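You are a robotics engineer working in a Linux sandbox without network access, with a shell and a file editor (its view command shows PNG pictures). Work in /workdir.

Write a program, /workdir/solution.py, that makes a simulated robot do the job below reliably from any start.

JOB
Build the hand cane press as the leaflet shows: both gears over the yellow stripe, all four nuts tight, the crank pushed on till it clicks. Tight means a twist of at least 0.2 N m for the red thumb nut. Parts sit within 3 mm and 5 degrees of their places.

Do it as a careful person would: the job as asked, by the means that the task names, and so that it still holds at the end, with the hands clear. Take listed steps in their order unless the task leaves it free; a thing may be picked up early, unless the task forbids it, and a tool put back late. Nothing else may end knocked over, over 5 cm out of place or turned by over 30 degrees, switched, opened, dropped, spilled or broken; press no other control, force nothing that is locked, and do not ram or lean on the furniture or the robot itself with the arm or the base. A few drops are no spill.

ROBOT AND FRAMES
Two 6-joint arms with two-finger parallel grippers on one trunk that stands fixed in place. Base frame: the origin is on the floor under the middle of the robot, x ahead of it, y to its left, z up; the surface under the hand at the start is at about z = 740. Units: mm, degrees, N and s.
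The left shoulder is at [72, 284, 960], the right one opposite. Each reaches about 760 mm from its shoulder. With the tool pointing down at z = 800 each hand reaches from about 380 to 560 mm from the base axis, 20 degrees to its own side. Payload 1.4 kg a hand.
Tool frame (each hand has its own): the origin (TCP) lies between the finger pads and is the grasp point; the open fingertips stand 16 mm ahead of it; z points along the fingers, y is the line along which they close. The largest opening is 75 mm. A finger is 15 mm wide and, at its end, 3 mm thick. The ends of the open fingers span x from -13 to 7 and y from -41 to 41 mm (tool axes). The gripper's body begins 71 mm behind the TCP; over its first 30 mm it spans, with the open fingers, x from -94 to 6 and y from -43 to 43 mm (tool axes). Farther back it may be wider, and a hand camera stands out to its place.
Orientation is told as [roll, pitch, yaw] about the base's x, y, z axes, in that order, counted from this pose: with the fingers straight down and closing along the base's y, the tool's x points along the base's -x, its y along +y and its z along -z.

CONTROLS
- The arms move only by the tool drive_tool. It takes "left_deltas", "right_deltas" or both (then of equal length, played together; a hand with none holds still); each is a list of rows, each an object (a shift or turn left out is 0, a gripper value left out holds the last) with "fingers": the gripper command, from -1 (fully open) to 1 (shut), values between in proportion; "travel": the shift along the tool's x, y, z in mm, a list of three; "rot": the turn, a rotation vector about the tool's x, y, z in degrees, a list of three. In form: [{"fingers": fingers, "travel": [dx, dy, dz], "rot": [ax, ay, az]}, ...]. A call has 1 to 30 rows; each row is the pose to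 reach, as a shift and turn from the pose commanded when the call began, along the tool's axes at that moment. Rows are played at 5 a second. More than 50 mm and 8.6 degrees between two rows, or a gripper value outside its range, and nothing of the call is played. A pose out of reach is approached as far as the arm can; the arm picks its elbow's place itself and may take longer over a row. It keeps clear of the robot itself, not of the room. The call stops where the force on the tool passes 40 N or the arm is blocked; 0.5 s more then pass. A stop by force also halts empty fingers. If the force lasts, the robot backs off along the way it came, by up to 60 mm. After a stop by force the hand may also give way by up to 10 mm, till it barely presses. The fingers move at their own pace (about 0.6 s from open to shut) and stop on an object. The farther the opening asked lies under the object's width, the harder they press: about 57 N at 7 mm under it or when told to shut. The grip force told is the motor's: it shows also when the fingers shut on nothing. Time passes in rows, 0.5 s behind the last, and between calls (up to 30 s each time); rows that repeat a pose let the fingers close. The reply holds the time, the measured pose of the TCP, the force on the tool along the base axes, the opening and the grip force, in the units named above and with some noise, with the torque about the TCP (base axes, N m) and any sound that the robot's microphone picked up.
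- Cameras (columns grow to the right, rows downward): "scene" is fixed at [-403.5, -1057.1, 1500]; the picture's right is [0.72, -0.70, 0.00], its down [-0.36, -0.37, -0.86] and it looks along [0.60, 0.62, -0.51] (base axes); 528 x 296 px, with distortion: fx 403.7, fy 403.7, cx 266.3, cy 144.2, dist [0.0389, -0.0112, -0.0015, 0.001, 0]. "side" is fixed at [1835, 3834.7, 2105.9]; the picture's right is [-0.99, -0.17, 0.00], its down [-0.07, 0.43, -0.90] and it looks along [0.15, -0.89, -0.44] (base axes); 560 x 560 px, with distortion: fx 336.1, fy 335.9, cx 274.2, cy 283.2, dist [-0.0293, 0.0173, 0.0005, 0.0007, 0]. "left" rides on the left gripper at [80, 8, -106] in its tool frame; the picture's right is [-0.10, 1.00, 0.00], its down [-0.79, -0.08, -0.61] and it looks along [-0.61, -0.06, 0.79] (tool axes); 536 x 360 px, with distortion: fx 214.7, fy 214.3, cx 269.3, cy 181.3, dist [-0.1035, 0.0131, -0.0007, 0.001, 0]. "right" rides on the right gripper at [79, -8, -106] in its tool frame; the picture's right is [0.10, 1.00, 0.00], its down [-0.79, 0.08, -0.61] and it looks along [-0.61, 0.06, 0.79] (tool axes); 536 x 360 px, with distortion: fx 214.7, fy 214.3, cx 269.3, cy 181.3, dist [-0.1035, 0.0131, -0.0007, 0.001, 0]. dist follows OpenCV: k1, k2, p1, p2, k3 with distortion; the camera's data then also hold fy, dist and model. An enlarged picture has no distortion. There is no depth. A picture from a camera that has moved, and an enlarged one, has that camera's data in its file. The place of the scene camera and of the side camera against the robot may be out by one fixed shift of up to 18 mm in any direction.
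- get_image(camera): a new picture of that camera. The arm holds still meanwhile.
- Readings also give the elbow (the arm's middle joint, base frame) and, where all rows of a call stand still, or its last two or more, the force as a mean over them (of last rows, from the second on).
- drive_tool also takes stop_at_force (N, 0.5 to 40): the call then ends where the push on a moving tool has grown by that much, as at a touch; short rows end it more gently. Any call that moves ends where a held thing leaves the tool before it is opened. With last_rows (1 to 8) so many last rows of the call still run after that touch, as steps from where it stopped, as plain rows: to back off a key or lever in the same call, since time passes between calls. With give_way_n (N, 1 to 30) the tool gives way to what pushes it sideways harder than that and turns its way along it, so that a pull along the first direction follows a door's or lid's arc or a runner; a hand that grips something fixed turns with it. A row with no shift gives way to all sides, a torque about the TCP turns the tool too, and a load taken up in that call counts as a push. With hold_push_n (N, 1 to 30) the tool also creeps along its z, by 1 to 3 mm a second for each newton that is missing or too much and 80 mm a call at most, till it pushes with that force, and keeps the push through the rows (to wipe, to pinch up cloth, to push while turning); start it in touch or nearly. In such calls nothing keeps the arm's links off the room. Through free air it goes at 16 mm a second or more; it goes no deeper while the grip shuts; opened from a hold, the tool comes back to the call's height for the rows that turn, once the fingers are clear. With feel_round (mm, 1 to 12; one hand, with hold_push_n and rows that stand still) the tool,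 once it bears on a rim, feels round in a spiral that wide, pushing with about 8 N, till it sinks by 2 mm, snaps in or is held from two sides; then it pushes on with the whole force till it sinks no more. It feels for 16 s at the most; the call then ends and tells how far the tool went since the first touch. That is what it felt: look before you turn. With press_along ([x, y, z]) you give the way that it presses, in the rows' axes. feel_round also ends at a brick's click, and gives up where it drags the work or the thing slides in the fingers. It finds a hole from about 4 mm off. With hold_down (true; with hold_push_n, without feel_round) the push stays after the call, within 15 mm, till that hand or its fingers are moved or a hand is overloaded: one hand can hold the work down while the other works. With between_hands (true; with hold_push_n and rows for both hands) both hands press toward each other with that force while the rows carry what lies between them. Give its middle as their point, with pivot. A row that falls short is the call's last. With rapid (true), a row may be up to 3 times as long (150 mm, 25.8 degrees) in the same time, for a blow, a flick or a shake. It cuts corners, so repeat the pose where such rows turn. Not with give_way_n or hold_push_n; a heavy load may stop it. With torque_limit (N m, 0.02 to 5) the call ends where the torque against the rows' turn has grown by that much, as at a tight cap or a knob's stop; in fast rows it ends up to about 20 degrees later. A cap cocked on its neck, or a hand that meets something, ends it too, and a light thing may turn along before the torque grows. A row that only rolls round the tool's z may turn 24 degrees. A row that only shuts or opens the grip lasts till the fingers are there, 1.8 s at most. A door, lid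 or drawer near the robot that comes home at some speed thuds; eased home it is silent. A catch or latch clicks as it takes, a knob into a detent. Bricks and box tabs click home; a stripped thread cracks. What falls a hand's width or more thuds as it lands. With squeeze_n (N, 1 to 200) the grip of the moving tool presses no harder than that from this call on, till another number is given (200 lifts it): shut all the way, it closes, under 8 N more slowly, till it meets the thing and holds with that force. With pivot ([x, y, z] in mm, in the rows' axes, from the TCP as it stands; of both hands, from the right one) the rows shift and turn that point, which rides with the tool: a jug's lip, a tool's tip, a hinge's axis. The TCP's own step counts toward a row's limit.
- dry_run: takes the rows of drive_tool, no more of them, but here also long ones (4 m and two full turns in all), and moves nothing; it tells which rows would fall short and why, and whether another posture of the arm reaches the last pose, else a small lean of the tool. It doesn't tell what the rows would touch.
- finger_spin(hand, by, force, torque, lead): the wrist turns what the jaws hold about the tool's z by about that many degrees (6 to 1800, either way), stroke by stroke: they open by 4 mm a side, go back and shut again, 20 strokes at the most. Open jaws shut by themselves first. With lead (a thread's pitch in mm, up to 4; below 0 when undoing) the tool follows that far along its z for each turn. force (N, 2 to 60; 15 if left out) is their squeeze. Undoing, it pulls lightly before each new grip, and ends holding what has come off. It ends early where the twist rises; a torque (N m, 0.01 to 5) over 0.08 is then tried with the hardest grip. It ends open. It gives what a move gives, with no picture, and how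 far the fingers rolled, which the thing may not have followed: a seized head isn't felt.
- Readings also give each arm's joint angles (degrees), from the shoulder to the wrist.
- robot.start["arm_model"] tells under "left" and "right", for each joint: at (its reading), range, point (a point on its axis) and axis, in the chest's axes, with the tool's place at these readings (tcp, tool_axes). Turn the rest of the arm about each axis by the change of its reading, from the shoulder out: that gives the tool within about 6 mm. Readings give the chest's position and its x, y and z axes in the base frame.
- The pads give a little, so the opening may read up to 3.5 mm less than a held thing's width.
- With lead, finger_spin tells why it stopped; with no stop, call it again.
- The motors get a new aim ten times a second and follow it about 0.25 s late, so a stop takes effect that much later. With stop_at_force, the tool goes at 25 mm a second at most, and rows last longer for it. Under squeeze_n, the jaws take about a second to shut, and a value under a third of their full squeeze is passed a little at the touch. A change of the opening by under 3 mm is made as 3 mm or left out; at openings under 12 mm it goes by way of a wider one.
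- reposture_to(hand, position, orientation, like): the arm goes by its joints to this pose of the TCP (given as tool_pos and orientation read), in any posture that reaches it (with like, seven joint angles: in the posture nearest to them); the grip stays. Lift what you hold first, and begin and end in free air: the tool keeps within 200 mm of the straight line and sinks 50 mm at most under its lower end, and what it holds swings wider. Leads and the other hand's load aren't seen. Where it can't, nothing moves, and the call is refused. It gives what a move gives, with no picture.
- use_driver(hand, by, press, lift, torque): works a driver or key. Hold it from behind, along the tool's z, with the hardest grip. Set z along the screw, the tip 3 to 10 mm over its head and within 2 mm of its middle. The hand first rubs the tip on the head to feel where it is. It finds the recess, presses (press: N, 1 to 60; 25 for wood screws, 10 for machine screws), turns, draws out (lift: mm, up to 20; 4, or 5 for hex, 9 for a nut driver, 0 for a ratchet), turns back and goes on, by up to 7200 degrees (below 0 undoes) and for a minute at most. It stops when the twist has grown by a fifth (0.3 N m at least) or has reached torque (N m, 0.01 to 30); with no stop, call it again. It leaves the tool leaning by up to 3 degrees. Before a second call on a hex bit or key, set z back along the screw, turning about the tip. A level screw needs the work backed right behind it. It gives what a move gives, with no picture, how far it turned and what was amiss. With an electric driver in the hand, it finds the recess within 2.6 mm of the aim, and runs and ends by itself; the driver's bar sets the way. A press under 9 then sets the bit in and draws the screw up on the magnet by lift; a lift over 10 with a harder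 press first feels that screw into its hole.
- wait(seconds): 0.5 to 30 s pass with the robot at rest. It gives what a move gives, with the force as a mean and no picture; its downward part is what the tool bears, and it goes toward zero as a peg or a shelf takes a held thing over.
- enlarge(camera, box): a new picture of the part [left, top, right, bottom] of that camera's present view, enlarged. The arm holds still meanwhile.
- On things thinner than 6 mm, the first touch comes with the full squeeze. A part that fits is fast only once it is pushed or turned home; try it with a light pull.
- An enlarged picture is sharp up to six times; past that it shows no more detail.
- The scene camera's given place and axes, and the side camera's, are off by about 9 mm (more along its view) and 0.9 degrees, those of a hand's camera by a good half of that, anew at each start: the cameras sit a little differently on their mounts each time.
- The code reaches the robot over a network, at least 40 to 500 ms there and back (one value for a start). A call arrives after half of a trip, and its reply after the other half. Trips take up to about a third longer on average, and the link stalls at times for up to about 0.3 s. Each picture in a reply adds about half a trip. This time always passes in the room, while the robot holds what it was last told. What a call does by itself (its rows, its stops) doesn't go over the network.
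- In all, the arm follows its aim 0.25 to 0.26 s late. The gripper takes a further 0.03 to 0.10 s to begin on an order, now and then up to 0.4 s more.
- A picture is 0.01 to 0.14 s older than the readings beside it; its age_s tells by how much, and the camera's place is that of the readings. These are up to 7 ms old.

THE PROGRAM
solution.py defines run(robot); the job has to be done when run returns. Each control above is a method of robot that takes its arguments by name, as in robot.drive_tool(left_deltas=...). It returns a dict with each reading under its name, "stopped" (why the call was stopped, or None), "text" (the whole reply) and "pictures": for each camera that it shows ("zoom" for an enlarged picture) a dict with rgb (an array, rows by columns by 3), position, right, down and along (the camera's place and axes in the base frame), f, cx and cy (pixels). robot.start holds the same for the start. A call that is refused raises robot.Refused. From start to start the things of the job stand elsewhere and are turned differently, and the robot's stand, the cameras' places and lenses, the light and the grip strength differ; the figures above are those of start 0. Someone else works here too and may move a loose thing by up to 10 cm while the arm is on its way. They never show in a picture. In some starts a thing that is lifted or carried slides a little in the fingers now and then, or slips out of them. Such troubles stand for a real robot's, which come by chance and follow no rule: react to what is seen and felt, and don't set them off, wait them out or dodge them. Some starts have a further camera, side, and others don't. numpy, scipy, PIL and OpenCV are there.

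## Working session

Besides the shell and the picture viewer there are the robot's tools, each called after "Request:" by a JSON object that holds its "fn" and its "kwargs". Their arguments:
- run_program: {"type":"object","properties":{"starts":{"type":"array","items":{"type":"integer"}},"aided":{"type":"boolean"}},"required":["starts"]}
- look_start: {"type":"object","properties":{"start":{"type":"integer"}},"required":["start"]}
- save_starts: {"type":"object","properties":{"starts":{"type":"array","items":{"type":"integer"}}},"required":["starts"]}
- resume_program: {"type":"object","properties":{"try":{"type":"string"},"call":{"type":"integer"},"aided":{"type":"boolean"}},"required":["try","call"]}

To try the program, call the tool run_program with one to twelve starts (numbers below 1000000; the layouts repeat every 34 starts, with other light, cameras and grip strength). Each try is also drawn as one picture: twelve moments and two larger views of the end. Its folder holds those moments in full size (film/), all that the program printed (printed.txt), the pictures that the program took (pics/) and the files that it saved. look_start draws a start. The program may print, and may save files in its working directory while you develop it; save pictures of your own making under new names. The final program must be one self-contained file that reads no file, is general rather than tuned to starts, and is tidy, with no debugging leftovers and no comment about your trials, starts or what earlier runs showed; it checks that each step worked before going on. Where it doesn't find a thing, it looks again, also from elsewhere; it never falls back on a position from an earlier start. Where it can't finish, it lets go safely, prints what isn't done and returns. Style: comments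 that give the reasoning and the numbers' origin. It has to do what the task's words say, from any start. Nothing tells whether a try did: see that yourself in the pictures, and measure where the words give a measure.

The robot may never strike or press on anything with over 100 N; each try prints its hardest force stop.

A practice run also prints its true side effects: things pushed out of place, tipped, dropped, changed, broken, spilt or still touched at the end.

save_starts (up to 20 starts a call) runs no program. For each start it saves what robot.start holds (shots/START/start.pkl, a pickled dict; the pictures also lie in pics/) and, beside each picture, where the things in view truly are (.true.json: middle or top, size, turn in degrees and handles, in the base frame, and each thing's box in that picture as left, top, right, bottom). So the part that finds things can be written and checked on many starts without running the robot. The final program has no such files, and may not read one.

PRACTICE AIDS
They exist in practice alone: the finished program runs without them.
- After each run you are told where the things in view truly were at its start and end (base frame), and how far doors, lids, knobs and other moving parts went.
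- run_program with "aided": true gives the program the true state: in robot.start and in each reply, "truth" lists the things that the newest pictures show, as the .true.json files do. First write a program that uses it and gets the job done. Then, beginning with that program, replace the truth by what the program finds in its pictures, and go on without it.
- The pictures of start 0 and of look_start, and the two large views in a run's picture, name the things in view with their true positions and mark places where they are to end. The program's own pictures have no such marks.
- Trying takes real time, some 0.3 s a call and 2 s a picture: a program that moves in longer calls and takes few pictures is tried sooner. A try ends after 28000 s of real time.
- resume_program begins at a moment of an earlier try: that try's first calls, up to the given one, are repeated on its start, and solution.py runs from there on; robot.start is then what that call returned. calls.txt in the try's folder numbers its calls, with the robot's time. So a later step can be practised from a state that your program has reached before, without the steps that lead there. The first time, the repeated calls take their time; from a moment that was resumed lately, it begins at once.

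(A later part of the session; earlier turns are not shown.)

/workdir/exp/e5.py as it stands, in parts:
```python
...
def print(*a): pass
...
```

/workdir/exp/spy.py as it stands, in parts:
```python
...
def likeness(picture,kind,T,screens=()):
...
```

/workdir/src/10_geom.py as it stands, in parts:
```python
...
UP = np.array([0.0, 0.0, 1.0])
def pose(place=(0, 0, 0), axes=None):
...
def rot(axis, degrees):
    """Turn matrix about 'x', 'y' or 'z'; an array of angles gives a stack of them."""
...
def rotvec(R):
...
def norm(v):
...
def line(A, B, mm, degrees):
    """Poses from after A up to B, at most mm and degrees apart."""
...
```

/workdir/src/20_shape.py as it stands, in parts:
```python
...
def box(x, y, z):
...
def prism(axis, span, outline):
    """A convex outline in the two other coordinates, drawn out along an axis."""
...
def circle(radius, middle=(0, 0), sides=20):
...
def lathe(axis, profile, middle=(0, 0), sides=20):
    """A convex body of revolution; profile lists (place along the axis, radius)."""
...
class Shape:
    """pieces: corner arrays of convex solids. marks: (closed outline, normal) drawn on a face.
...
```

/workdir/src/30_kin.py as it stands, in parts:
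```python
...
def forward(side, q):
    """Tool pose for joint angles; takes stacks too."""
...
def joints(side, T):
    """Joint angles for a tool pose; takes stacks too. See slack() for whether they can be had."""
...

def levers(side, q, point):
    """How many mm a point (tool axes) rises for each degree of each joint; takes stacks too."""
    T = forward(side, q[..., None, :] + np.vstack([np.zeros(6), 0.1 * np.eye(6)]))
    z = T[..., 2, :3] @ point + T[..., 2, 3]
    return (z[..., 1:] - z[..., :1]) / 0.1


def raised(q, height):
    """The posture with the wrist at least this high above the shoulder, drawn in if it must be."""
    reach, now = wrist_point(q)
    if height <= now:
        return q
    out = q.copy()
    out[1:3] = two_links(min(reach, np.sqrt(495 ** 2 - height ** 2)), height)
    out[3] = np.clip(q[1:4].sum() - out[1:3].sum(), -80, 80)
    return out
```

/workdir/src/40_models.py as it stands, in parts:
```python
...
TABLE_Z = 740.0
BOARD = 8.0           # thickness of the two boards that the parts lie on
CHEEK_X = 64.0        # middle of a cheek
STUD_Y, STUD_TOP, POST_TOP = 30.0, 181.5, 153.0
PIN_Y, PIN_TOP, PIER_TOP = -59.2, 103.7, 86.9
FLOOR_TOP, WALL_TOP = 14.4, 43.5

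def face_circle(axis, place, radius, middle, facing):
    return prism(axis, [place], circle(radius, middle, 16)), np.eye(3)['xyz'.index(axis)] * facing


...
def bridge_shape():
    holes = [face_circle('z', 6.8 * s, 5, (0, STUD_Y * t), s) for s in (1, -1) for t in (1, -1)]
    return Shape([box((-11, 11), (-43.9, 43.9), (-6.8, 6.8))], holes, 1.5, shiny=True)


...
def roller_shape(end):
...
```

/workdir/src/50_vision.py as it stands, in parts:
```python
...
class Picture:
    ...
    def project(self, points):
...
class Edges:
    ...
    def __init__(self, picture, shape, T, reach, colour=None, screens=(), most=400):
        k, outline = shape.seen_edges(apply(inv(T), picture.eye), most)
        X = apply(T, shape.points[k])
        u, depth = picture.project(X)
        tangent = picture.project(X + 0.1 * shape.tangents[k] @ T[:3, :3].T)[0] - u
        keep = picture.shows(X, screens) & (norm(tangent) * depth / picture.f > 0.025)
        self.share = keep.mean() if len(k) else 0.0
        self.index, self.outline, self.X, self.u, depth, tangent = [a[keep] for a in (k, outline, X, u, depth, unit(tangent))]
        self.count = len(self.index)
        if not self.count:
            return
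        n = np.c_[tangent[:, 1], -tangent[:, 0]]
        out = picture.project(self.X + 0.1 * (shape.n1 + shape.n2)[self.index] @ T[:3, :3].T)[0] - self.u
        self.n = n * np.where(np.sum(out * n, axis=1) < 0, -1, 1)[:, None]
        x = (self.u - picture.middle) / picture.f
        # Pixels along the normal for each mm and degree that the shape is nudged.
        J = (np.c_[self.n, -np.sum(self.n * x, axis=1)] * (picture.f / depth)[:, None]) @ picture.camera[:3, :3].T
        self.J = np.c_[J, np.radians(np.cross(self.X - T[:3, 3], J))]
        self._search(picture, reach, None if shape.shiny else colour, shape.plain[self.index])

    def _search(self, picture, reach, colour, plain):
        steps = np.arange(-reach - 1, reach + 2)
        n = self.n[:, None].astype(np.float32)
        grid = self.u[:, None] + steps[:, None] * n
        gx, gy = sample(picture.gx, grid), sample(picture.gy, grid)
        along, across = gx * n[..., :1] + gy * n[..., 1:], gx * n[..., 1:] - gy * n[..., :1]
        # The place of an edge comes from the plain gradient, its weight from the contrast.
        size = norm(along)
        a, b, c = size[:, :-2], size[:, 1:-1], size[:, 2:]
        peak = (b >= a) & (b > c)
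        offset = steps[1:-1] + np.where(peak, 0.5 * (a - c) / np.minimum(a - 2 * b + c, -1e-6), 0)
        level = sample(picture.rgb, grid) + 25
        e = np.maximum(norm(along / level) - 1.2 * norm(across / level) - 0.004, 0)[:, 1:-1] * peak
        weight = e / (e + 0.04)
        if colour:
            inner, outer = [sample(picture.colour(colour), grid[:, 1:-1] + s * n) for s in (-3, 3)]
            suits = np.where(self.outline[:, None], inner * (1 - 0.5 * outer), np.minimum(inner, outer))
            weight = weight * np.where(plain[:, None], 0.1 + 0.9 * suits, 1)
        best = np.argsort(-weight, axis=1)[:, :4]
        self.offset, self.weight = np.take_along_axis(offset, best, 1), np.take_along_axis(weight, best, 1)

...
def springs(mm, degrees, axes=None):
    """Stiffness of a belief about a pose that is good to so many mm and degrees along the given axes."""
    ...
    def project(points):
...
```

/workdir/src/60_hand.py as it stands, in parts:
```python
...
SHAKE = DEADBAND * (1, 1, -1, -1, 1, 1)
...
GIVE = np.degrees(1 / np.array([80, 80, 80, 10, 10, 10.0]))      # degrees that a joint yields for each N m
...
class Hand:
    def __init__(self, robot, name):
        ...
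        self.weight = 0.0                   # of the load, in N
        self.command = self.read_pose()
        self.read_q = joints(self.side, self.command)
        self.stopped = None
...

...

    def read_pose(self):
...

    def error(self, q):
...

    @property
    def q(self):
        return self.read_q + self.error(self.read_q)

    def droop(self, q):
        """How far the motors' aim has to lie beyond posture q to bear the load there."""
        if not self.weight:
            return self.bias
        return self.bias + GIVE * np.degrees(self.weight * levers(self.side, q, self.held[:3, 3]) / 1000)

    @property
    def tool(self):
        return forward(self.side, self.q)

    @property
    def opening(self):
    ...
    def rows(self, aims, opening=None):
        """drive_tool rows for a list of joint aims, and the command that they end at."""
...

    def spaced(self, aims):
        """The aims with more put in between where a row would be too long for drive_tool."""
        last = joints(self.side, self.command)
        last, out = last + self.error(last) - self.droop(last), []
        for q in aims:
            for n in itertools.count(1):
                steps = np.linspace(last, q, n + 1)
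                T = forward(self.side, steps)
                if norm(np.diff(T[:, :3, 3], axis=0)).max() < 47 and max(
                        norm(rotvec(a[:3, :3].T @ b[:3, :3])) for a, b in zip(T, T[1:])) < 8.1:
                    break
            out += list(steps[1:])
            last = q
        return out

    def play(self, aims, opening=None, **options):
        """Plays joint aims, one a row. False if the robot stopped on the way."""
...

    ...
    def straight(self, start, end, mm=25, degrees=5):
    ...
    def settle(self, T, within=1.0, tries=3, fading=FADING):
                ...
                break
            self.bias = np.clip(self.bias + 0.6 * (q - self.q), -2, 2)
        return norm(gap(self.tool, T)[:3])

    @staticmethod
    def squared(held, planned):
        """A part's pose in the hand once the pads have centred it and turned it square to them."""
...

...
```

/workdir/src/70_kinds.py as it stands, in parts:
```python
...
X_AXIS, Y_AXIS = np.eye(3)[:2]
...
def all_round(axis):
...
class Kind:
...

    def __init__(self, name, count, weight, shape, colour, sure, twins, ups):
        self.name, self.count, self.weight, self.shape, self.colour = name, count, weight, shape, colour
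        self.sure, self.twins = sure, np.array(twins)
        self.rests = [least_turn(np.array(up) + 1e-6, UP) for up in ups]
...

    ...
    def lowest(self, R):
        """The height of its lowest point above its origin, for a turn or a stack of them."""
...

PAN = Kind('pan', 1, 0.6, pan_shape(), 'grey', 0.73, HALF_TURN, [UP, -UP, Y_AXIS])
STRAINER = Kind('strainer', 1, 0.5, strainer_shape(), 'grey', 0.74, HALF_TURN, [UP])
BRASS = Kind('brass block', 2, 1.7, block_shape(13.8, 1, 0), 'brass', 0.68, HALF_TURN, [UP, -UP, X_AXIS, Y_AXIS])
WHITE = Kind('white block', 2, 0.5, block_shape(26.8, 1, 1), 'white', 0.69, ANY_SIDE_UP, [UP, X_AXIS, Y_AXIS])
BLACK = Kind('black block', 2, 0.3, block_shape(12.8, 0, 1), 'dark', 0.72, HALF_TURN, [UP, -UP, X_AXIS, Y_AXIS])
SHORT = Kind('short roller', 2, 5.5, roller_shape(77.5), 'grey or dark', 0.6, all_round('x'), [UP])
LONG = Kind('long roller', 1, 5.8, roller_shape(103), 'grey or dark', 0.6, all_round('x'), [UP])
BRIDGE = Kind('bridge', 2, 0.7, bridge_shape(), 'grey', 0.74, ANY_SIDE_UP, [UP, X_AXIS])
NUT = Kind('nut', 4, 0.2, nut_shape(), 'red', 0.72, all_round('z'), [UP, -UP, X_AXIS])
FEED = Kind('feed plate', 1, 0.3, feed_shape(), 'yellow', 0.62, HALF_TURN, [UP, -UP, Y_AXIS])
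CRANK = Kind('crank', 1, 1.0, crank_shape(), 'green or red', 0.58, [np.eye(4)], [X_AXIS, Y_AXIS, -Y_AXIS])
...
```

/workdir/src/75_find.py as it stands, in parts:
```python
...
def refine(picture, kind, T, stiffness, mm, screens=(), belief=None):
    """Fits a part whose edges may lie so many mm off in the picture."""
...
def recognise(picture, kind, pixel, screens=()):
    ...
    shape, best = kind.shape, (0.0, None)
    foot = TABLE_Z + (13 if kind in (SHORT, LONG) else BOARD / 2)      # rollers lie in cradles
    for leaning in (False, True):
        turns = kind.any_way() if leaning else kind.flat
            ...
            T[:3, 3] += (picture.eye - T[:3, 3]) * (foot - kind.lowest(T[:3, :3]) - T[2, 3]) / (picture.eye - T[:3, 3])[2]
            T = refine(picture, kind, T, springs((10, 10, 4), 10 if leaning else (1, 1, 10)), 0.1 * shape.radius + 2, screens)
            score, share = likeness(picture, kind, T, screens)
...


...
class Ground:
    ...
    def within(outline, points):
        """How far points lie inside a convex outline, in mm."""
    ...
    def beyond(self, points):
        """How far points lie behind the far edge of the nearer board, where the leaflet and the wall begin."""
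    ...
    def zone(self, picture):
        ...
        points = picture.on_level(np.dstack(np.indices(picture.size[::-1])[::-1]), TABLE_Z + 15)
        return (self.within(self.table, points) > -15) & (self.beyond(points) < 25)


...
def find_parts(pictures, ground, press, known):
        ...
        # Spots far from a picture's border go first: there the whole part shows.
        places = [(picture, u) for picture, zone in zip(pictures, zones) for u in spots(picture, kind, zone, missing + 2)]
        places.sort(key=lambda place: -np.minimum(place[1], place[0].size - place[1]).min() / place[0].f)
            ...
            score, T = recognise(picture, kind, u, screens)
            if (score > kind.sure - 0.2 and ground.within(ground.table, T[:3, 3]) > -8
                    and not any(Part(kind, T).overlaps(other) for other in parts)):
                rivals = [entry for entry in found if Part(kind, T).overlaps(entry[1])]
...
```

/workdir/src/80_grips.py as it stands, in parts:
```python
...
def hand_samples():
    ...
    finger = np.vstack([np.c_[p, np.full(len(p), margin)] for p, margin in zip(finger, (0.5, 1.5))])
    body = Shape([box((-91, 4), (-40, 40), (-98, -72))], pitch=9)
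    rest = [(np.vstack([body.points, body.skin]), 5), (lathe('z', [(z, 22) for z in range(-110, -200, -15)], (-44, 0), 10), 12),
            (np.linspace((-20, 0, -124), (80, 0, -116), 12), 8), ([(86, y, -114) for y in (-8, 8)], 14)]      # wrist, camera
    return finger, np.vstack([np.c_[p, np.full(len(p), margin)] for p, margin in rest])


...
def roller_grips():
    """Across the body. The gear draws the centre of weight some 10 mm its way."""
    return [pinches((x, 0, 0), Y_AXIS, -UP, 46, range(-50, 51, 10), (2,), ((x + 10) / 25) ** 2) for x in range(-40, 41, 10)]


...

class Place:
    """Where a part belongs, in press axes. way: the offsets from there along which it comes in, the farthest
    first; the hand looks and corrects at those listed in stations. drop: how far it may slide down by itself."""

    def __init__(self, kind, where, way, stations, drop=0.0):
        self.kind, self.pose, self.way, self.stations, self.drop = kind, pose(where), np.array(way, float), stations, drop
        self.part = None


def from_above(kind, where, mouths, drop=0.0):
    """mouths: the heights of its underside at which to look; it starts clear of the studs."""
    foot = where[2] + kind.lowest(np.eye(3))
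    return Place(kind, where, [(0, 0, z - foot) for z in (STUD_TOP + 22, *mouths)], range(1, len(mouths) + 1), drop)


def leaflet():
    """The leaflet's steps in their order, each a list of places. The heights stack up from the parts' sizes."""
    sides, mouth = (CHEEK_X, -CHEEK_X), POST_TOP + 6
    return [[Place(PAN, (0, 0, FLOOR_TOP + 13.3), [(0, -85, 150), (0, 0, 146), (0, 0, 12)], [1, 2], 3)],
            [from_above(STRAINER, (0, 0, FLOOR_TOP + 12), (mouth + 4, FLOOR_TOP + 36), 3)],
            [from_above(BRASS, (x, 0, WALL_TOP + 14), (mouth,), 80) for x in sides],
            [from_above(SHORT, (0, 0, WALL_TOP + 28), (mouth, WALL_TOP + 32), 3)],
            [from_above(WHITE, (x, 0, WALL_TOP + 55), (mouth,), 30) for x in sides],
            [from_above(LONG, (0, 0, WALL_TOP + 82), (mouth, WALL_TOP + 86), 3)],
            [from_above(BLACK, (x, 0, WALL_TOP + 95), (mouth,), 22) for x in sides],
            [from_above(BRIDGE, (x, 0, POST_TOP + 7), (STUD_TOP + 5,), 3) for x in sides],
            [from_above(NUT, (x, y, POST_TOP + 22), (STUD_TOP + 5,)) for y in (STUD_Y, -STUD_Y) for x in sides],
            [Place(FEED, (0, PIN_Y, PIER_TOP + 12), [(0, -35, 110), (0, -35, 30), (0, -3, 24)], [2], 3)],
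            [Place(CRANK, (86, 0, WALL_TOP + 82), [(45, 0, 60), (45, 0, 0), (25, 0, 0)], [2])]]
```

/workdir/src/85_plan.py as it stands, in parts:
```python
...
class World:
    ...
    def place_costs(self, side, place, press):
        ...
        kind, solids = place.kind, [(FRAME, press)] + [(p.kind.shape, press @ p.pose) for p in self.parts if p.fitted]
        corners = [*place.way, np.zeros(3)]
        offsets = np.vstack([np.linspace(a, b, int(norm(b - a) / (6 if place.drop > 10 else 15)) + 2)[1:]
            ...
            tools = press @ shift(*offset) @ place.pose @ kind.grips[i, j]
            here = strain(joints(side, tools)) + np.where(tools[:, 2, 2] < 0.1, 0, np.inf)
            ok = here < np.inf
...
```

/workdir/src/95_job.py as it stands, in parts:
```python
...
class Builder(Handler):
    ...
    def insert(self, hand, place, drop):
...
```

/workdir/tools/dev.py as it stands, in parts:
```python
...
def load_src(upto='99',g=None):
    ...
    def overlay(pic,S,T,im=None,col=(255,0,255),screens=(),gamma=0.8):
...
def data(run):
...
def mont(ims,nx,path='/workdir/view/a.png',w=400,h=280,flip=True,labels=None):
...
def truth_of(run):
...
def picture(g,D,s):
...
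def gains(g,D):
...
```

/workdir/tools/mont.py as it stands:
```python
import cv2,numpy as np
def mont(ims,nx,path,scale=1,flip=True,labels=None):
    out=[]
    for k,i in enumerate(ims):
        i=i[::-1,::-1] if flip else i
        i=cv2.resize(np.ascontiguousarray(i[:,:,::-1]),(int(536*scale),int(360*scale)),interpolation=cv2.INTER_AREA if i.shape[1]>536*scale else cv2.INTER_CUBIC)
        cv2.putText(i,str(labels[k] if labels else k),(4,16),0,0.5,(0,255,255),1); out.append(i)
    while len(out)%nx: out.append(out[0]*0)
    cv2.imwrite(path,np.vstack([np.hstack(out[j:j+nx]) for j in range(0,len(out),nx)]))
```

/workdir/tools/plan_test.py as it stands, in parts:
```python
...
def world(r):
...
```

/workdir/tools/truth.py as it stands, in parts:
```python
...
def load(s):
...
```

View /workdir/view/a.png

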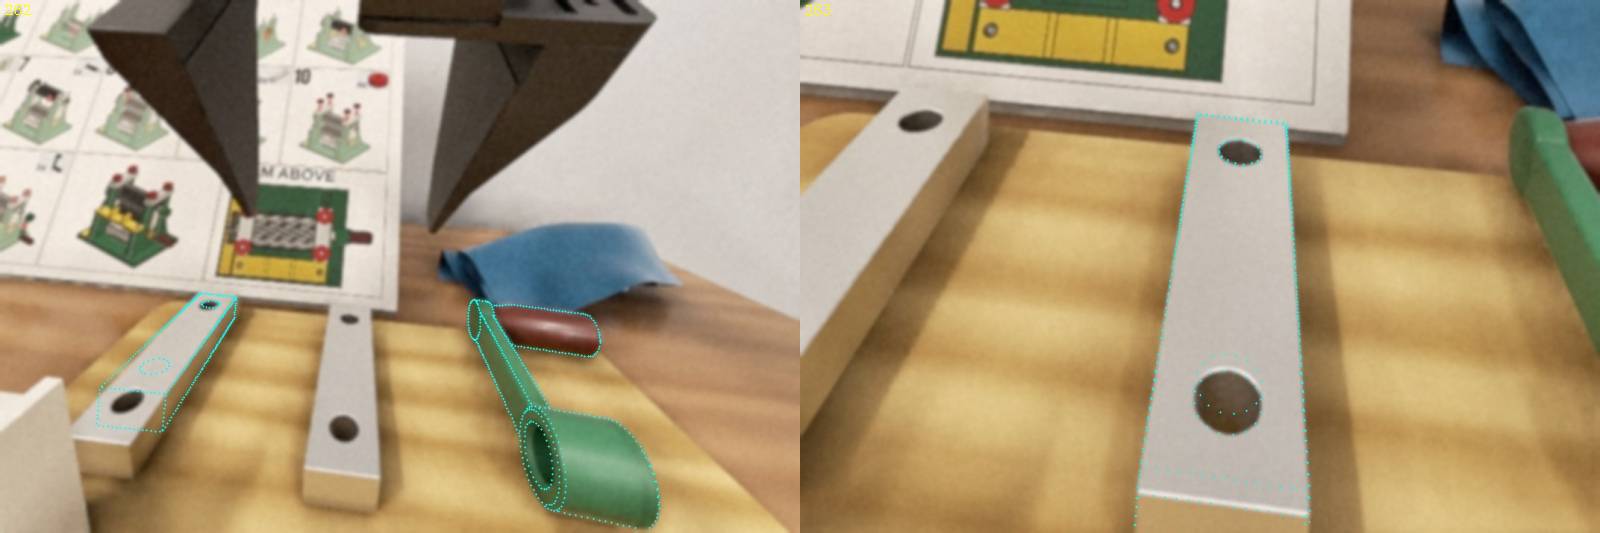

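```bash
cd /workdir; cat tools/survey_test.py; python3 - <<'E'
import re
p='/workdir/src/50_vision.py'; s=open(p).read()
old=s[s.index("        self._search(picture, reach, None if"):s.index("    def _search(")]
new='''        # A shiny part shows its own colour only on faces that look up.
        normals = np.stack([shape.n1[self.index], shape.n2[self.index]]) @ T[:3, :3].T
        tinted = np.any((np.sum(normals * (picture.eye - self.X), axis=-1) > 0) & (normals[..., 2] > 0.5), axis=0)
        self._search(picture, reach, colour, shape.plain[self.index] & (tinted | (not shape.shiny)), shape.shiny)

'''
s=s.replace(old,new).replace("def _search(self, picture, reach, colour, plain):","def _search(self, picture, reach, colour, plain, shiny):")
s=s.replace('''            suits = np.where(self.outline[:, None], inner * (1 - 0.5 * outer), np.minimum(inner, outer))
            weight = weight * np.where(plain[:, None], 0.1 + 0.9 * suits, 1)''','''            suits = np.where(self.outline[:, None], inner * (1 - 0.5 * outer), (np.maximum if shiny else np.minimum)(inner, outer))
            weight = weight * np.where(plain[:, None], 0.1 + 0.9 * suits, 1)''')
open(p,'w').write(s)
E
```

```text
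import sys; sys.path.insert(0,'/workdir/tools')
from dev import *
load_src('75',globals())
NAME={'brass':BRASS,'white':WHITE,'black':BLACK,'clamp':BRIDGE,'red':NUT,'feed':FEED,'juice':PAN,'pulp':STRAINER,'short-shafted':SHORT,'long-shafted':LONG}
ims=[];lab=[]
for r in sys.argv[1:] or RUNS:
    D=gains(globals(),data(r)); F=D['F']; t=time.time()
    pics=[picture(globals(),D,s) for s in D['log'] if s['tag']=='survey' or (s['tag']=='part' and 'roller' in s['true']['name'])]
    G=Ground(pics,F); t1=time.time(); parts=find_parts(pics,G,F,[]); t2=time.time()
    msg=[]
    for tr in truth_of(r):
        k=NAME.get(tr['name'].split()[0])
        if k is None: continue
        c=[p for p in parts if p.kind is k]
        if not c: msg.append('MISSING '+k.name); continue
        p=min(c,key=lambda p:norm(p.middle-tr['centre'])); e=norm(p.middle-tr['centre']); tilt=angle((p.pose@k.twins)[:,:3,2],UP).min()
        if e>10 or (abs(tilt-tr['tilt'])>6 and k not in(SHORT,LONG)): msg.append(f"{k.name} e{e:.0f} tilt{tilt:.0f}/{tr['tilt']}")
    print(r,len(parts),len(G.boards),f'{t1-t:.1f} {t2-t1:.1f}',msg)
    im=np.zeros((300,560,3),np.uint8); px=lambda P:((apply(inv(F),np.c_[P[:,:2],np.zeros(len(P))])[:,:2]*(1,-1)+(560,240))/2).astype(np.int32)
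    for o in [G.table]+G.boards: cv2.polylines(im,[px(o)],True,(150,100,50))
    for sh,T in [(FRAME,F)]+[(p.kind.shape,p.pose) for p in parts]:
        for pc in sh.pieces: cv2.polylines(im,[cv2.convexHull(px(apply(T,pc)))],True,(255,255,255))
    ims.append(im); lab.append(r)
    pickle.dump((G.table,G.boards,F,[(p.kind.name,p.pose) for p in parts]),open(f'/workdir/runs/{r}/world.pkl','wb'))
mont(ims,3,w=560,h=300,flip=False,labels=lab)
```

```bash
cd /workdir; time python3 tools/survey_test.py 2>&1 | cut -c1-220
```

```text
013_start0 17 2 0.3 17.7 ['bridge e16 tilt21/0', 'MISSING long roller']
013_start1 18 2 0.3 19.1 ['bridge e101 tilt2/0', 'bridge e16 tilt2/0']
014_start10 18 2 0.2 14.8 ['bridge e9 tilt12/0']
014_start12 18 2 0.2 13.8 ['bridge e8 tilt19/0', 'pan e8 tilt178/0']
014_start17 18 2 0.2 12.7 ['bridge e24 tilt19/0']
014_start2 18 2 0.2 7.9 ['pan e3 tilt179/8']
014_start20 17 1 0.2 17.0 ['bridge e8 tilt8/0', 'MISSING feed plate', 'pan e292 tilt71/0', 'long roller e14 tilt0/90']
014_start21 18 2 0.2 14.1 ['bridge e22 tilt2/0', 'feed plate e16 tilt8/10', 'short roller e11 tilt1/90']
014_start22 17 2 0.2 14.9 ['nut e77 tilt0/90']
014_start25 18 2 0.2 12.3 ['bridge e8 tilt14/0', 'pan e6 tilt179/0']
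014_start3 18 2 0.2 16.7 ['bridge e15 tilt3/0', 'bridge e12 tilt4/0']
014_start4 18 2 0.2 17.4 []
014_start5 18 2 0.2 11.8 ['bridge e13 tilt1/0']
014_start9 18 2 0.2 11.1 ['feed plate e13 tilt8/8', 'pan e14 tilt0/0', 'short roller e12 tilt0/90']
real	3m28.684s
user	3m27.137s
sys	0m1.210s
```

```bash
cd /workdir; python3 - <<'E'
import sys; sys.path.insert(0,'tools')
from truth import load
import collections
d=collections.defaultdict(list); n=collections.Counter()
for s in range(34):
    for t in load(s):
        k=t['name'].split()[0]; n[k]+=1
        if t['tilt'] not in (0,) and not('roller' in t['name'] and t['tilt']==90): d[k].append(f"{s}:{t['tilt']}")
for k in n: print(k,n[k],' '.join(d[k]))
E
cat > /tmp/b.py <<'E'
import sys; sys.path.insert(0,'/workdir/tools')
from dev import *
load_src('75',globals())
ims=[];lab=[]
for r in ['013_start0','013_start1','014_start17','014_start3','014_start21','014_start12']:
    D=gains(globals(),data(r)); pics=[picture(globals(),D,s) for s in D['log'] if s['tag']=='survey']
    parts=pickle.load(open(f'/workdir/runs/{r}/world.pkl','rb'))[3]
    for tr in [t for t in truth_of(r) if 'bridge' in t['name']]:
        c=np.array(tr['centre']); p=max(pics,key=lambda p:np.minimum(p.project(c)[0],p.size-p.project(c)[0]).min())
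        T=min([T for n,T in parts if n=='bridge'],key=lambda T:norm(T[:3,3]-c))
        im=overlay(p,BRIDGE.shape,T); u=p.project(c)[0].astype(int); im=np.pad(im,((80,80),(80,80),(0,0)))[u[1]+20:u[1]+140,u[0]:u[0]+160]
        ims.append(im); lab.append(f"{r[9:]} {(T[:3,3]-c).round()} {likeness(p,BRIDGE,T)[0]:.2f}")
mont(ims,4,w=400,h=300,labels=lab)
E
python3 /tmp/b.py
```

```text
black 68 5:16 15:16 25:16 28:90 30:90
brass 68 0:20 4:26 10:21 12:56 17:20 20:15 29:12
clamp 68 
feed 34 3:12 5:9 8:19 9:8 13:13 15:7 17:11 20:11 21:10 30:18
hand 34 
juice 34 2:8 17:5 32:5 33:8
long-shafted 34 
pulp 34 
red 68 0:90 2:42 3:45 5:90 9:36 20:39 21:42 22:90 22:35 23:15
short-shafted 34 
white 68 1:90 9:16 9:90 10:16 14:16 18:16 21:90 22:16 25:90
```

View /workdir/view/a.png

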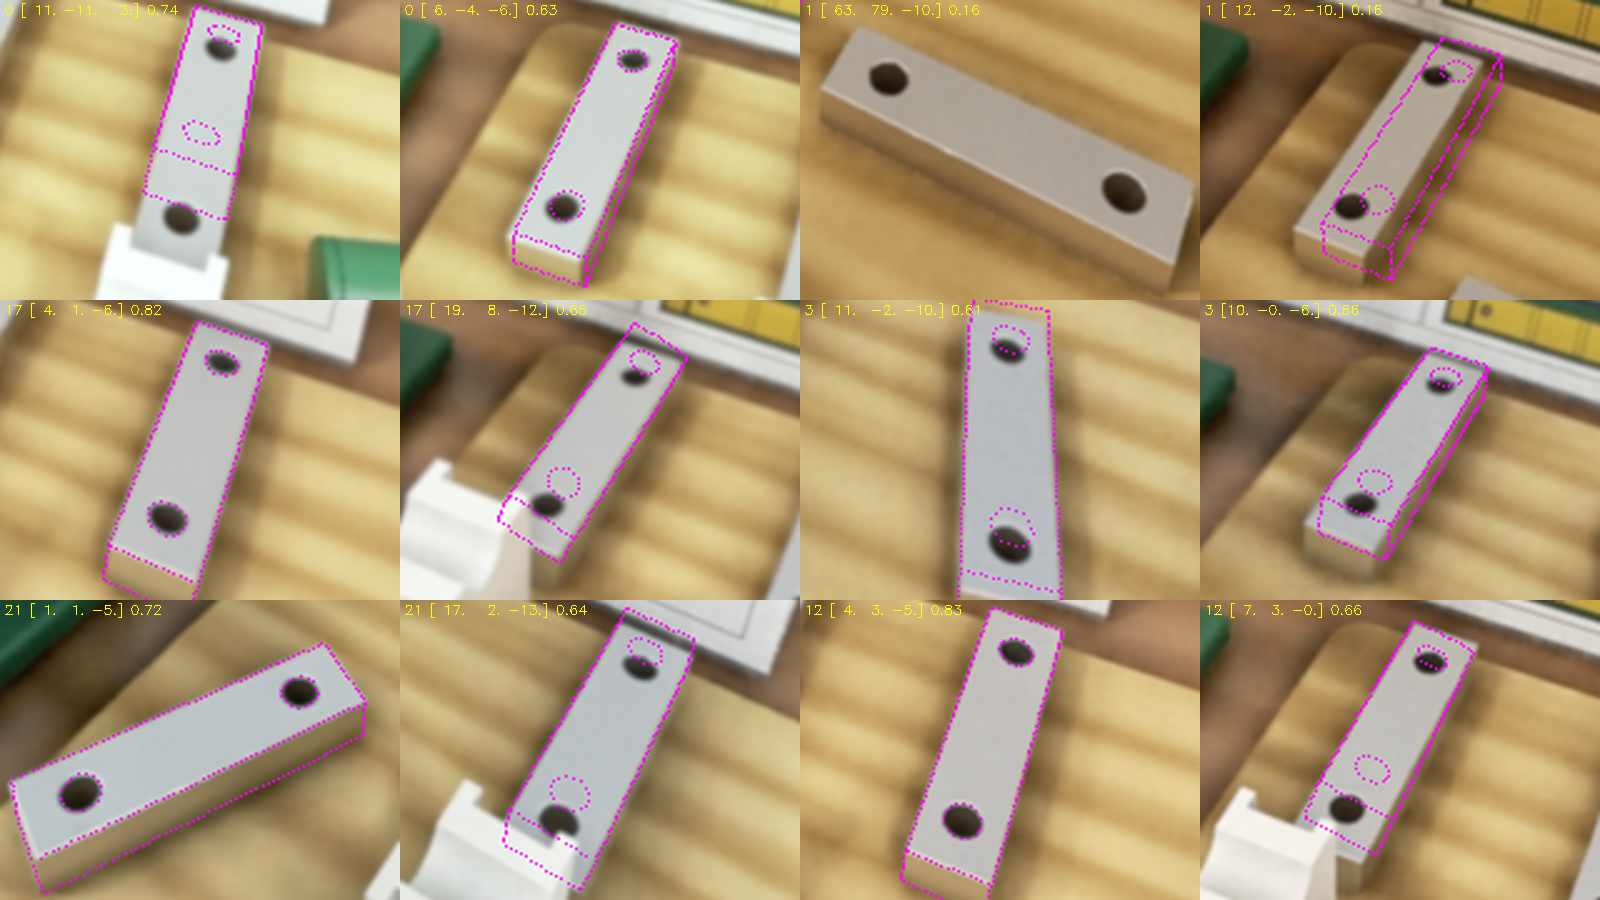

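```bash
cd /workdir; python3 - <<'E'
def sub(p,a,b):
    p='/workdir/src/'+p; s=open(p).read(); assert a in s,(p,a); open(p,'w').write(s.replace(a,b))
sub('40_models.py','''def face_circle(axis, place, radius, middle, facing):
    return prism(axis, [place], circle(radius, middle, 16))''','''def face_circle(axis, place, radius, middle, facing, sides=16):
    return prism(axis, [place], circle(radius, middle, sides))''')
sub('40_models.py','''    holes = [face_circle('z', 6.8 * s, 5, (0, STUD_Y * t), s) for s in (1, -1) for t in (1, -1)]
    return Shape([box((-11, 11), (-43.9, 43.9), (-6.8, 6.8))], holes, 1.5, shiny=True)''','''    """Its long edges say nothing of where it ends, so the holes get many samples."""
    holes = [face_circle('z', 6.8 * s, 5, (0, STUD_Y * t), s, 40) for s in (1, -1) for t in (1, -1)]
    return Shape([box((-11, 11), (-43.9, 43.9), (-6.8, 6.8))], holes, 2.2, shiny=True)''')
sub('70_kinds.py','''    def __init__(self, name, count, weight, shape, colour, sure, twins, ups):''','''    def __init__(self, name, count, weight, shape, colour, sure, twins, ups, leans=True):''')
sub('70_kinds.py','''self.sure, self.twins = sure, np.array(twins)''','''self.sure, self.twins, self.leans = sure, np.array(twins), leans''')
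sub('70_kinds.py','''ANY_SIDE_UP, [UP, X_AXIS])''','''ANY_SIDE_UP, [UP, X_AXIS], False)''')
sub('70_kinds.py','''HALF_TURN, [UP])''','''HALF_TURN, [UP], False)''')
sub('70_kinds.py','''all_round('x'), [UP])''','''all_round('x'), [UP], False)''')
sub('75_find.py','''    for leaning in (False, True):''','''    for leaning in (False, True)[:1 + kind.leans]:''')
sub('75_find.py','''            T = refine(picture, kind, T, springs((10, 10, 4), 10 if leaning else (1, 1, 10)), 0.1 * shape.radius + 2, screens)''',
'''            T = refine(picture, kind, T, springs((10, 10, 3), 10 if leaning else (0.6, 0.6, 10)), 0.1 * shape.radius + 2, screens)''')
sub('75_find.py','''    foot = TABLE_Z + (13 if kind in (SHORT, LONG) else BOARD / 2)      # rollers lie in cradles''','''    foot = TABLE_Z + BOARD + (5 if kind in (SHORT, LONG) else -2)      # rollers lie in cradles; a few parts are off the boards''')
sub('75_find.py','''(self.beyond(points) < 25)''','''(self.beyond(points) < 12)''')
sub('75_find.py','''zone, missing + 2)]''','''zone, missing + 3)]''')
sub('75_find.py','''ground.within(ground.table, T[:3, 3]) > -8
''','''ground.within(ground.table, T[:3, 3]) > -8 and ground.beyond(T[:3, 3]) < 5
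''')
E
(python3 tools/survey_test.py 013_start0 013_start1 014_start10 014_start12 014_start17 014_start2 014_start20 > /tmp/s1 &  python3 tools/survey_test.py 014_start21 014_start22 014_start25 014_start3 014_start4 014_start5 014_start9 > /tmp/s2; wait); cat /tmp/s1 /tmp/s2 | cut -c1-200; python3 /tmp/b.py
```

```text
013_start0 17 2 0.3 12.2 ['MISSING long roller', 'nut e10 tilt90/90']
013_start1 18 2 0.3 17.1 ['bridge e10 tilt1/0']
014_start10 18 2 0.2 12.5 []
014_start12 18 2 0.2 7.7 ['brass block e3 tilt64/56', 'pan e8 tilt179/0']
014_start17 18 2 0.2 8.5 []
014_start2 18 2 0.2 5.7 ['pan e3 tilt179/8']
014_start20 16 1 0.2 14.2 ['MISSING feed plate', 'MISSING pan']
014_start21 18 2 0.3 10.3 ['feed plate e16 tilt8/10', 'short roller e11 tilt0/90']
014_start22 17 2 0.2 10.9 ['nut e77 tilt0/90']
014_start25 18 2 0.2 7.5 ['pan e6 tilt179/0']
014_start3 18 2 0.2 13.0 []
014_start4 18 2 0.2 11.6 []
014_start5 18 2 0.2 9.1 ['nut e12 tilt89/90']
014_start9 18 2 0.2 9.5 ['feed plate e19 tilt9/8', 'pan e14 tilt0/0']
```

```bash
cd /workdir; cat > tools/ed.py <<'E'
def sub(p,a,b):
    p='/workdir/src/'+p; s=open(p).read(); assert a in s,(p,a); open(p,'w').write(s.replace(a,b))
def between(p,a,b,new):
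    p='/workdir/src/'+p; s=open(p).read(); i=s.index(a); j=s.index(b,i) if b else len(s); open(p,'w').write(s[:i]+new+s[j:])
E
python3 - <<'E'
import sys; sys.path.insert(0,'tools')
from ed import *
sub('70_kinds.py',"HALF_TURN, [UP, -UP, Y_AXIS])\nSTRAINER","HALF_TURN, [UP, Y_AXIS])\nSTRAINER")
sub('70_kinds.py',"2, 5.5, roller_shape(77.5)","2, 5.0, roller_shape(78)")
sub('70_kinds.py',"1, 5.8, roller_shape(103)","1, 5.3, roller_shape(103)")
between('30_kin.py','def levers','def raised','''def levers(side, q, point):
    """How many mm a point (tool axes) moves along x, y and z for each degree of each joint: 6 rows."""
    T = forward(side, q + np.vstack([np.zeros(6), 0.1 * np.eye(6)]))
    places = T[:, :3, :3] @ point + T[:, :3, 3]
    return (places[1:] - places[0]) / 0.1


''')
between('60_hand.py','    def droop','    @property\n    def tool','''    def droop(self, q):
        """How far the motors' aim has to lie beyond posture q to bear the load and to push there.

        The joints are soft, so this pushes straight where an aim beyond the work would bend the wrist.
        """
        force = self.weight * UP + self.push
        if not force.any():
            return self.bias
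        return self.bias + GIVE * np.degrees(levers(self.side, q, self.held[:3, 3]) @ force / 1000)

''')
sub('60_hand.py',"""        self.command = self.read_pose()
        self.read_q""","""        self.push = np.zeros(3)             # the force that the load is to press with, in N
        self.command = self.read_pose()
        self.read_q""")
sub('60_hand.py',"        self.bias = np.clip(self.bias + 0.6 * (q - self.q), -2, 2)","        self.bias = np.clip(self.bias + 0.4 * (q - self.q), -1, 1)")
between('60_hand.py','    def spaced','    def play','''    def spaced(self, aims):
        """The aims with more put in between where a row would be too long for drive_tool."""
        last = joints(self.side, self.command)
        last, out = last + self.error(last) - self.droop(last), []
        for q in aims:
            for n in itertools.count(1):
                steps = np.linspace(last, q, n + 1)
                T = forward(self.side, steps + [self.droop(s) for s in steps])
                if norm(np.diff(T[:, :3, 3], axis=0)).max() < 46 and max(
                        norm(rotvec(a[:3, :3].T @ b[:3, :3])) for a, b in zip(T, T[1:])) < 7.9:
                    break
            out += list(steps[1:])
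            last = q
        return out

''')
sub('60_hand.py','''    @staticmethod
    def squared''','''    def jog(self, start, end, mm=2.5):
        """Creeps along a line while shaking, so that the joints don't stick and the load finds its way."""
        path = self.straight(start, end, mm, 1.5)
        return self.play([q + 1.3 * (-1) ** k * SHAKE for k, q in enumerate(path)] + [path[-1]])

    def relax(self):
        """Aims where the arm stands, so that it no longer pushes or carries anything."""
        self.push, self.weight = np.zeros(3), 0.0
        self.play([self.q] * 2)

    @staticmethod
    def squared''')
between('80_grips.py',"    body = Shape([box((-91","    return finger,","""    body = Shape([box((-91, 4), (-40, 40), (-98, -70))], pitch=9)
    rack = box(np.linspace(-91, 3, 12), np.linspace(-36, 36, 9), [-69])      # close enough together to meet a stud
    rest = [(np.vstack([body.points, body.skin, rack]), 5), (lathe('z', [(z, 22) for z in range(-110, -200, -15)], (-44, 0), 10), 12),
            (np.linspace((-20, 0, -124), (80, 0, -116), 12), 8), ([(86, y, -114) for y in (-8, 8)], 14)]      # wrist, camera
""")
sub('80_grips.py',"Y_AXIS, -UP, 46, range(-50, 51, 10), (2,), ((x + 10) / 25) ** 2)","Y_AXIS, -UP, 49, range(-50, 51, 10), (2,), ((x + 10) / 25) ** 2)")
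between('80_grips.py',"class Place:",None,'''class Place:
    """Where a part belongs, in press axes. way: the offsets from there along which it comes in, the farthest
    first; the hand looks and corrects at those listed in stations. drop: how far it may slide down by itself.
    lean: by how many degrees it is tipped toward the front at each offset, which brings the wrist nearer."""

    def __init__(self, kind, where, way, stations, drop=0.0, lean=()):
        self.kind, self.pose, self.stations, self.drop = kind, pose(where), stations, drop
        self.way = [pose(np.add(where, offset), rot('x', a)) for offset, a in itertools.zip_longest(way, lean, fillvalue=0)]
        self.part = None


def from_above(kind, where, mouths, drop=0.0):
    """mouths: the heights of its underside at which to look; it starts clear of the studs."""
    foot = where[2] + kind.lowest(np.eye(3))
    return Place(kind, where, [(0, 0, z - foot) for z in (STUD_TOP + 22, *mouths)], range(1, len(mouths) + 1), drop)


def leaflet():
    """The leaflet's steps in their order, each a list of places. The heights stack up from the parts' sizes."""
    sides, mouth = (CHEEK_X, -CHEEK_X), POST_TOP + 6
    return [[Place(PAN, (0, 0, FLOOR_TOP + 13.6), [(0, -85, 156), (0, 0, 152), (0, 0, 75), (0, 0, 14)], [1, 2], 3, (12, 12))],
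            [from_above(STRAINER, (0, 0, FLOOR_TOP + 14), (mouth + 4, FLOOR_TOP + 35), 3)],
            [from_above(BRASS, (x, 0, WALL_TOP + 15), (mouth,), 60) for x in sides],
            [from_above(SHORT, (0, 0, WALL_TOP + 29.5), (mouth, WALL_TOP + 32), 3)],
            [from_above(WHITE, (x, 0, WALL_TOP + 56), (mouth,), 30) for x in sides],
            [from_above(LONG, (0, 0, WALL_TOP + 83), (mouth, WALL_TOP + 86), 3)],
            [from_above(BLACK, (x, 0, WALL_TOP + 96), (mouth,), 22) for x in sides],
            [from_above(BRIDGE, (x, 0, POST_TOP + 7.5), (STUD_TOP + 5,), 3) for x in sides],
            [from_above(NUT, (x, y, POST_TOP + 22.5), (STUD_TOP + 5,)) for y in (STUD_Y, -STUD_Y) for x in sides],
            [Place(FEED, (0, PIN_Y, PIER_TOP + 12.5), [(0, -35, 110), (0, -35, 30), (0, -2, 23)], [2], 3)],
            [Place(CRANK, (86, 0, WALL_TOP + 83), [(45, 0, 60), (45, 0, 0), (25, 0, 0)], [2])]]


''')
between('85_plan.py',"        corners = [*place.way, np.zeros(3)]","            here = strain",'''        corners = [*place.way, place.pose]
        poses = corners[:1] + [T for a, b in zip(corners, corners[1:]) for T in line(a, b, 5 if place.drop > 10 else 15, 5)]
        cost = np.zeros(kind.grips.shape[:2])
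        drop, going = np.full(cost.shape, np.inf), np.ones(cost.shape, bool)
        for T in poses:
            i, j = np.nonzero(going)
            tools, offset = press @ T @ kind.grips[i, j], T[:3, 3] - place.pose[:3, 3]
''')
import pickle,glob
for r in sorted(glob.glob('runs/01[34]*/world.pkl')):
    print(r[9:-10],[(T[:3,3].round().tolist(),T[2,:3].round(1).tolist()) for n,T in pickle.load(open(r,'rb'))[3] if n=='crank'])
E
python3 tools/plan_test.py 014_start2 014_start5 | cut -c1-190
```

```text
start0 [([331.0, -570.0, 761.0], [0.1, 1.0, 0.1])]
start1 [([595.0, -289.0, 749.0], [1.0, -0.0, -0.0])]
start10 [([611.0, -312.0, 758.0], [-0.1, 1.0, -0.1])]
start12 [([582.0, -351.0, 763.0], [0.0, 1.0, 0.0])]
start17 [([660.0, -358.0, 763.0], [-0.0, 1.0, 0.1])]
start2 [([636.0, -218.0, 757.0], [-0.0, 1.0, -0.0])]
start20 [([566.0, -225.0, 761.0], [-0.0, 1.0, 0.0])]
start21 [([466.0, -209.0, 760.0], [-0.0, 1.0, -0.0])]
start22 [([554.0, -214.0, 760.0], [0.0, 1.0, 0.0])]
start25 [([548.0, -226.0, 765.0], [-0.0, 1.0, 0.0])]
start3 [([610.0, -192.0, 762.0], [-0.0, 1.0, 0.1])]
start4 [([630.0, -376.0, 752.0], [-0.0, 1.0, -0.0])]
start5 [([593.0, -289.0, 749.0], [1.0, 0.0, 0.0])]
start9 [([629.0, -296.0, 762.0], [0.1, 1.0, 0.1])]
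load 1.054811716079712 766 [('feed plate', (86, 2)), ('crank', (332, 1)), ('nut', (108, 24)), ('brass block', (168, 2)), ('short roller', (170, 24)), ('pan', (495, 2)), ('strainer', (29, 2))
== 014_start2 [445.  90.]
pan         [0. 0.] t1.3 0.0 0.1 goal 1.1 inf | start inf inf NONE
strainer    [0. 0.] t0.1 0.0 0.0 goal 1.0 1.1 | direct 1.4 side1 drop0 [-0. -1. 15.] tilt10 x[-0.  -1.  -0.2]
brass block [64.  0.] t0.3 0.1 0.0 goal 2.6 2.0 | direct 5.6 side-1 drop50 [ -0. -10.   8.] tilt50 x[-0.  -0.6 -0.8]
brass block [-64.   0.] t0.2 0.0 0.4 goal 4.0 1.9 | start inf 0.0 stop 9.2 side-1 at[508. -90. 762.]
short roller[0. 0.] t1.8 0.2 0.0 goal 1.3 0.8 | direct 1.4 side1 drop0 [-11.   0.   2.] tilt20 x[-0.9  0.  -0.3]
white block [64.  0.] t0.5 0.1 0.0 goal 0.0 0.0 | direct 1.5 side-1 drop14 [-0. -3. 16.] tilt40 x[-0.  -0.8 -0.6]
white block [-64.   0.] t0.4 0.0 0.0 goal 0.9 0.1 | direct 4.8 side1 drop0 [ -0. -10.  21.] tilt50 x[-0.  -0.6 -0.8]
long roller [0. 0.] t1.4 0.1 0.0 goal 0.0 0.0 | direct 0.6 side1 drop0 [-11.  -0.   2.] tilt25 x[-0.9  0.1 -0.3]
black block [64.  0.] t0.1 0.1 0.0 goal 2.8 3.3 | direct 4.0 side1 drop18 [-0. -4. 11.] tilt20 x[-0.  -0.9 -0.3]
black block [-64.   0.] t0.1 0.0 0.3 goal inf inf | start 0.6 0.0 stop 61.6 side-1 at[433. -90. 761.]
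bridge      [64.  0.] t0.1 0.0 0.0 goal 0.8 1.1 | direct 3.5 side-1 drop0 [-0. -7. 11.] tilt40 x[-0.  -0.8 -0.6]
bridge      [-64.   0.] t0.1 0.0 0.2 goal 0.5 1.1 | start inf 1.2 stop 6.8 side-1 at[ 448. -105.  755.]
nut         [64. 30.] t0.2 1.1 0.0 goal 0.6 0.6 | direct 1.2 side-1 drop0 [-0. -5.  9.] tilt40 x[-0.  -0.8 -0.6]
nut         [-64.  30.] t0.2 0.8 0.0 goal 0.6 0.6 | direct 2.5 side1 drop0 [-0. -8.  9.] tilt50 x[-0.  -0.6 -0.8]
nut         [ 64. -30.] t0.3 0.5 0.0 goal 0.6 0.6 | direct 1.9 side-1 drop0 [-0. -5. 12.] tilt30 x[-0.  -0.9 -0.5]
nut         [-64. -30.] t0.3 0.2 0.0 goal 0.5 0.6 | direct 2.8 side-1 drop0 [ 2. -7.  9.] tilt50 x[ 0.2 -0.6 -0.8]
feed plate  [  0.  -59.2] t0.1 0.0 0.0 goal 2.2 0.0 | direct 7.4 side1 drop0 [-23.   0.   6.] tilt15 x[-1.   0.  -0.3]
crank       [86.  0.] t0.2 0.0 0.4 goal 0.0 0.0 | start inf 2.1 stop 71.5 side-1 at[518. -91. 761.]
== 014_start5 [445.02  40.81]
pan         [0. 0.] t1.3 0.3 0.0 goal 1.1 inf | direct 2.7 side1 drop0 [-44.   0.   7.] tilt0 x[-1.  0.  0.]
strainer    [0. 0.] t0.1 0.0 0.0 goal 1.0 1.0 | direct 1.7 side1 drop0 [-0. -4. 17.] tilt20 x[-0.  -0.9 -0.3]
brass block [64.  0.] t0.3 0.0 0.0 goal 2.1 2.5 | direct 5.6 side-1 drop60 [-0. -6. 11.] tilt30 x[-0.  -0.9 -0.5]
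brass block [-64.   0.] t0.3 0.0 0.5 goal 4.0 1.9 | start inf 0.0 stop 21.3 side-1 at[650. -38. 754.]
short roller[0. 0.] t1.8 0.2 0.0 goal 1.3 0.8 | direct 1.4 side1 drop0 [-11.   0.   2.] tilt20 x[-0.9 -0.  -0.3]
white block [64.  0.] t0.4 0.1 0.0 goal 0.0 0.0 | direct 1.5 side-1 drop14 [-0. -3. 16.] tilt40 x[-0.  -0.8 -0.6]
white block [-64.   0.] t0.4 0.0 0.2 goal 0.5 0.1 | start inf 0.1 stop 5.8 side-1 at[ 543. -141.  775.]
long roller [0. 0.] t1.3 0.1 0.0 goal 0.0 0.0 | direct 1.1 side1 drop0 [-11.   0.   2.] tilt30 x[-0.9 -0.  -0.5]
black block [64.  0.] t0.1 0.1 0.0 goal 3.3 2.8 | direct 4.0 side-1 drop18 [-0. -4. 11.] tilt20 x[-0.  -0.9 -0.3]
black block [-64.   0.] t0.1 0.0 0.3 goal inf inf | start inf inf NONE
bridge      [64.  0.] t0.1 0.0 0.0 goal 1.1 0.8 | direct 3.2 side-1 drop0 [-0. -7. 11.] tilt40 x[-0.  -0.8 -0.6]
bridge      [-64.   0.] t0.1 0.0 0.0 goal 0.5 1.1 | direct 4.1 side-1 drop0 [-0. -8. 10.] tilt50 x[-0.  -0.6 -0.8]
nut         [64. 30.] t0.2 0.9 0.0 goal 0.6 0.6 | direct 0.7 side-1 drop0 [-0. -5.  6.] tilt60 x[-0.  -0.5 -0.9]
nut         [-64.  30.] t0.2 0.6 0.0 goal 0.6 0.6 | direct 2.1 side1 drop0 [-0. -5. 12.] tilt30 x[-0.  -0.9 -0.5]
nut         [ 64. -30.] t0.3 0.3 0.0 goal 0.6 0.6 | direct 1.8 side-1 drop0 [-0. -3. 12.] tilt20 x[-0.  -0.9 -0.3]
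nut         [-64. -30.] t0.3 0.0 4.2 goal 0.6 0.6 | start inf inf NONE
feed plate  [  0.  -59.2] t0.1 0.0 0.0 goal 1.5 0.0 | direct 5.6 side1 drop0 [-23.   0.   6.] tilt15 x[-1.   0.  -0.3]
crank       [86.  0.] t0.2 0.0 0.0 goal 0.0 0.0 | direct 1.1 side-1 drop0 [20. -1.  3.] tilt64 x[-0.5 -0.4  0.8]
```

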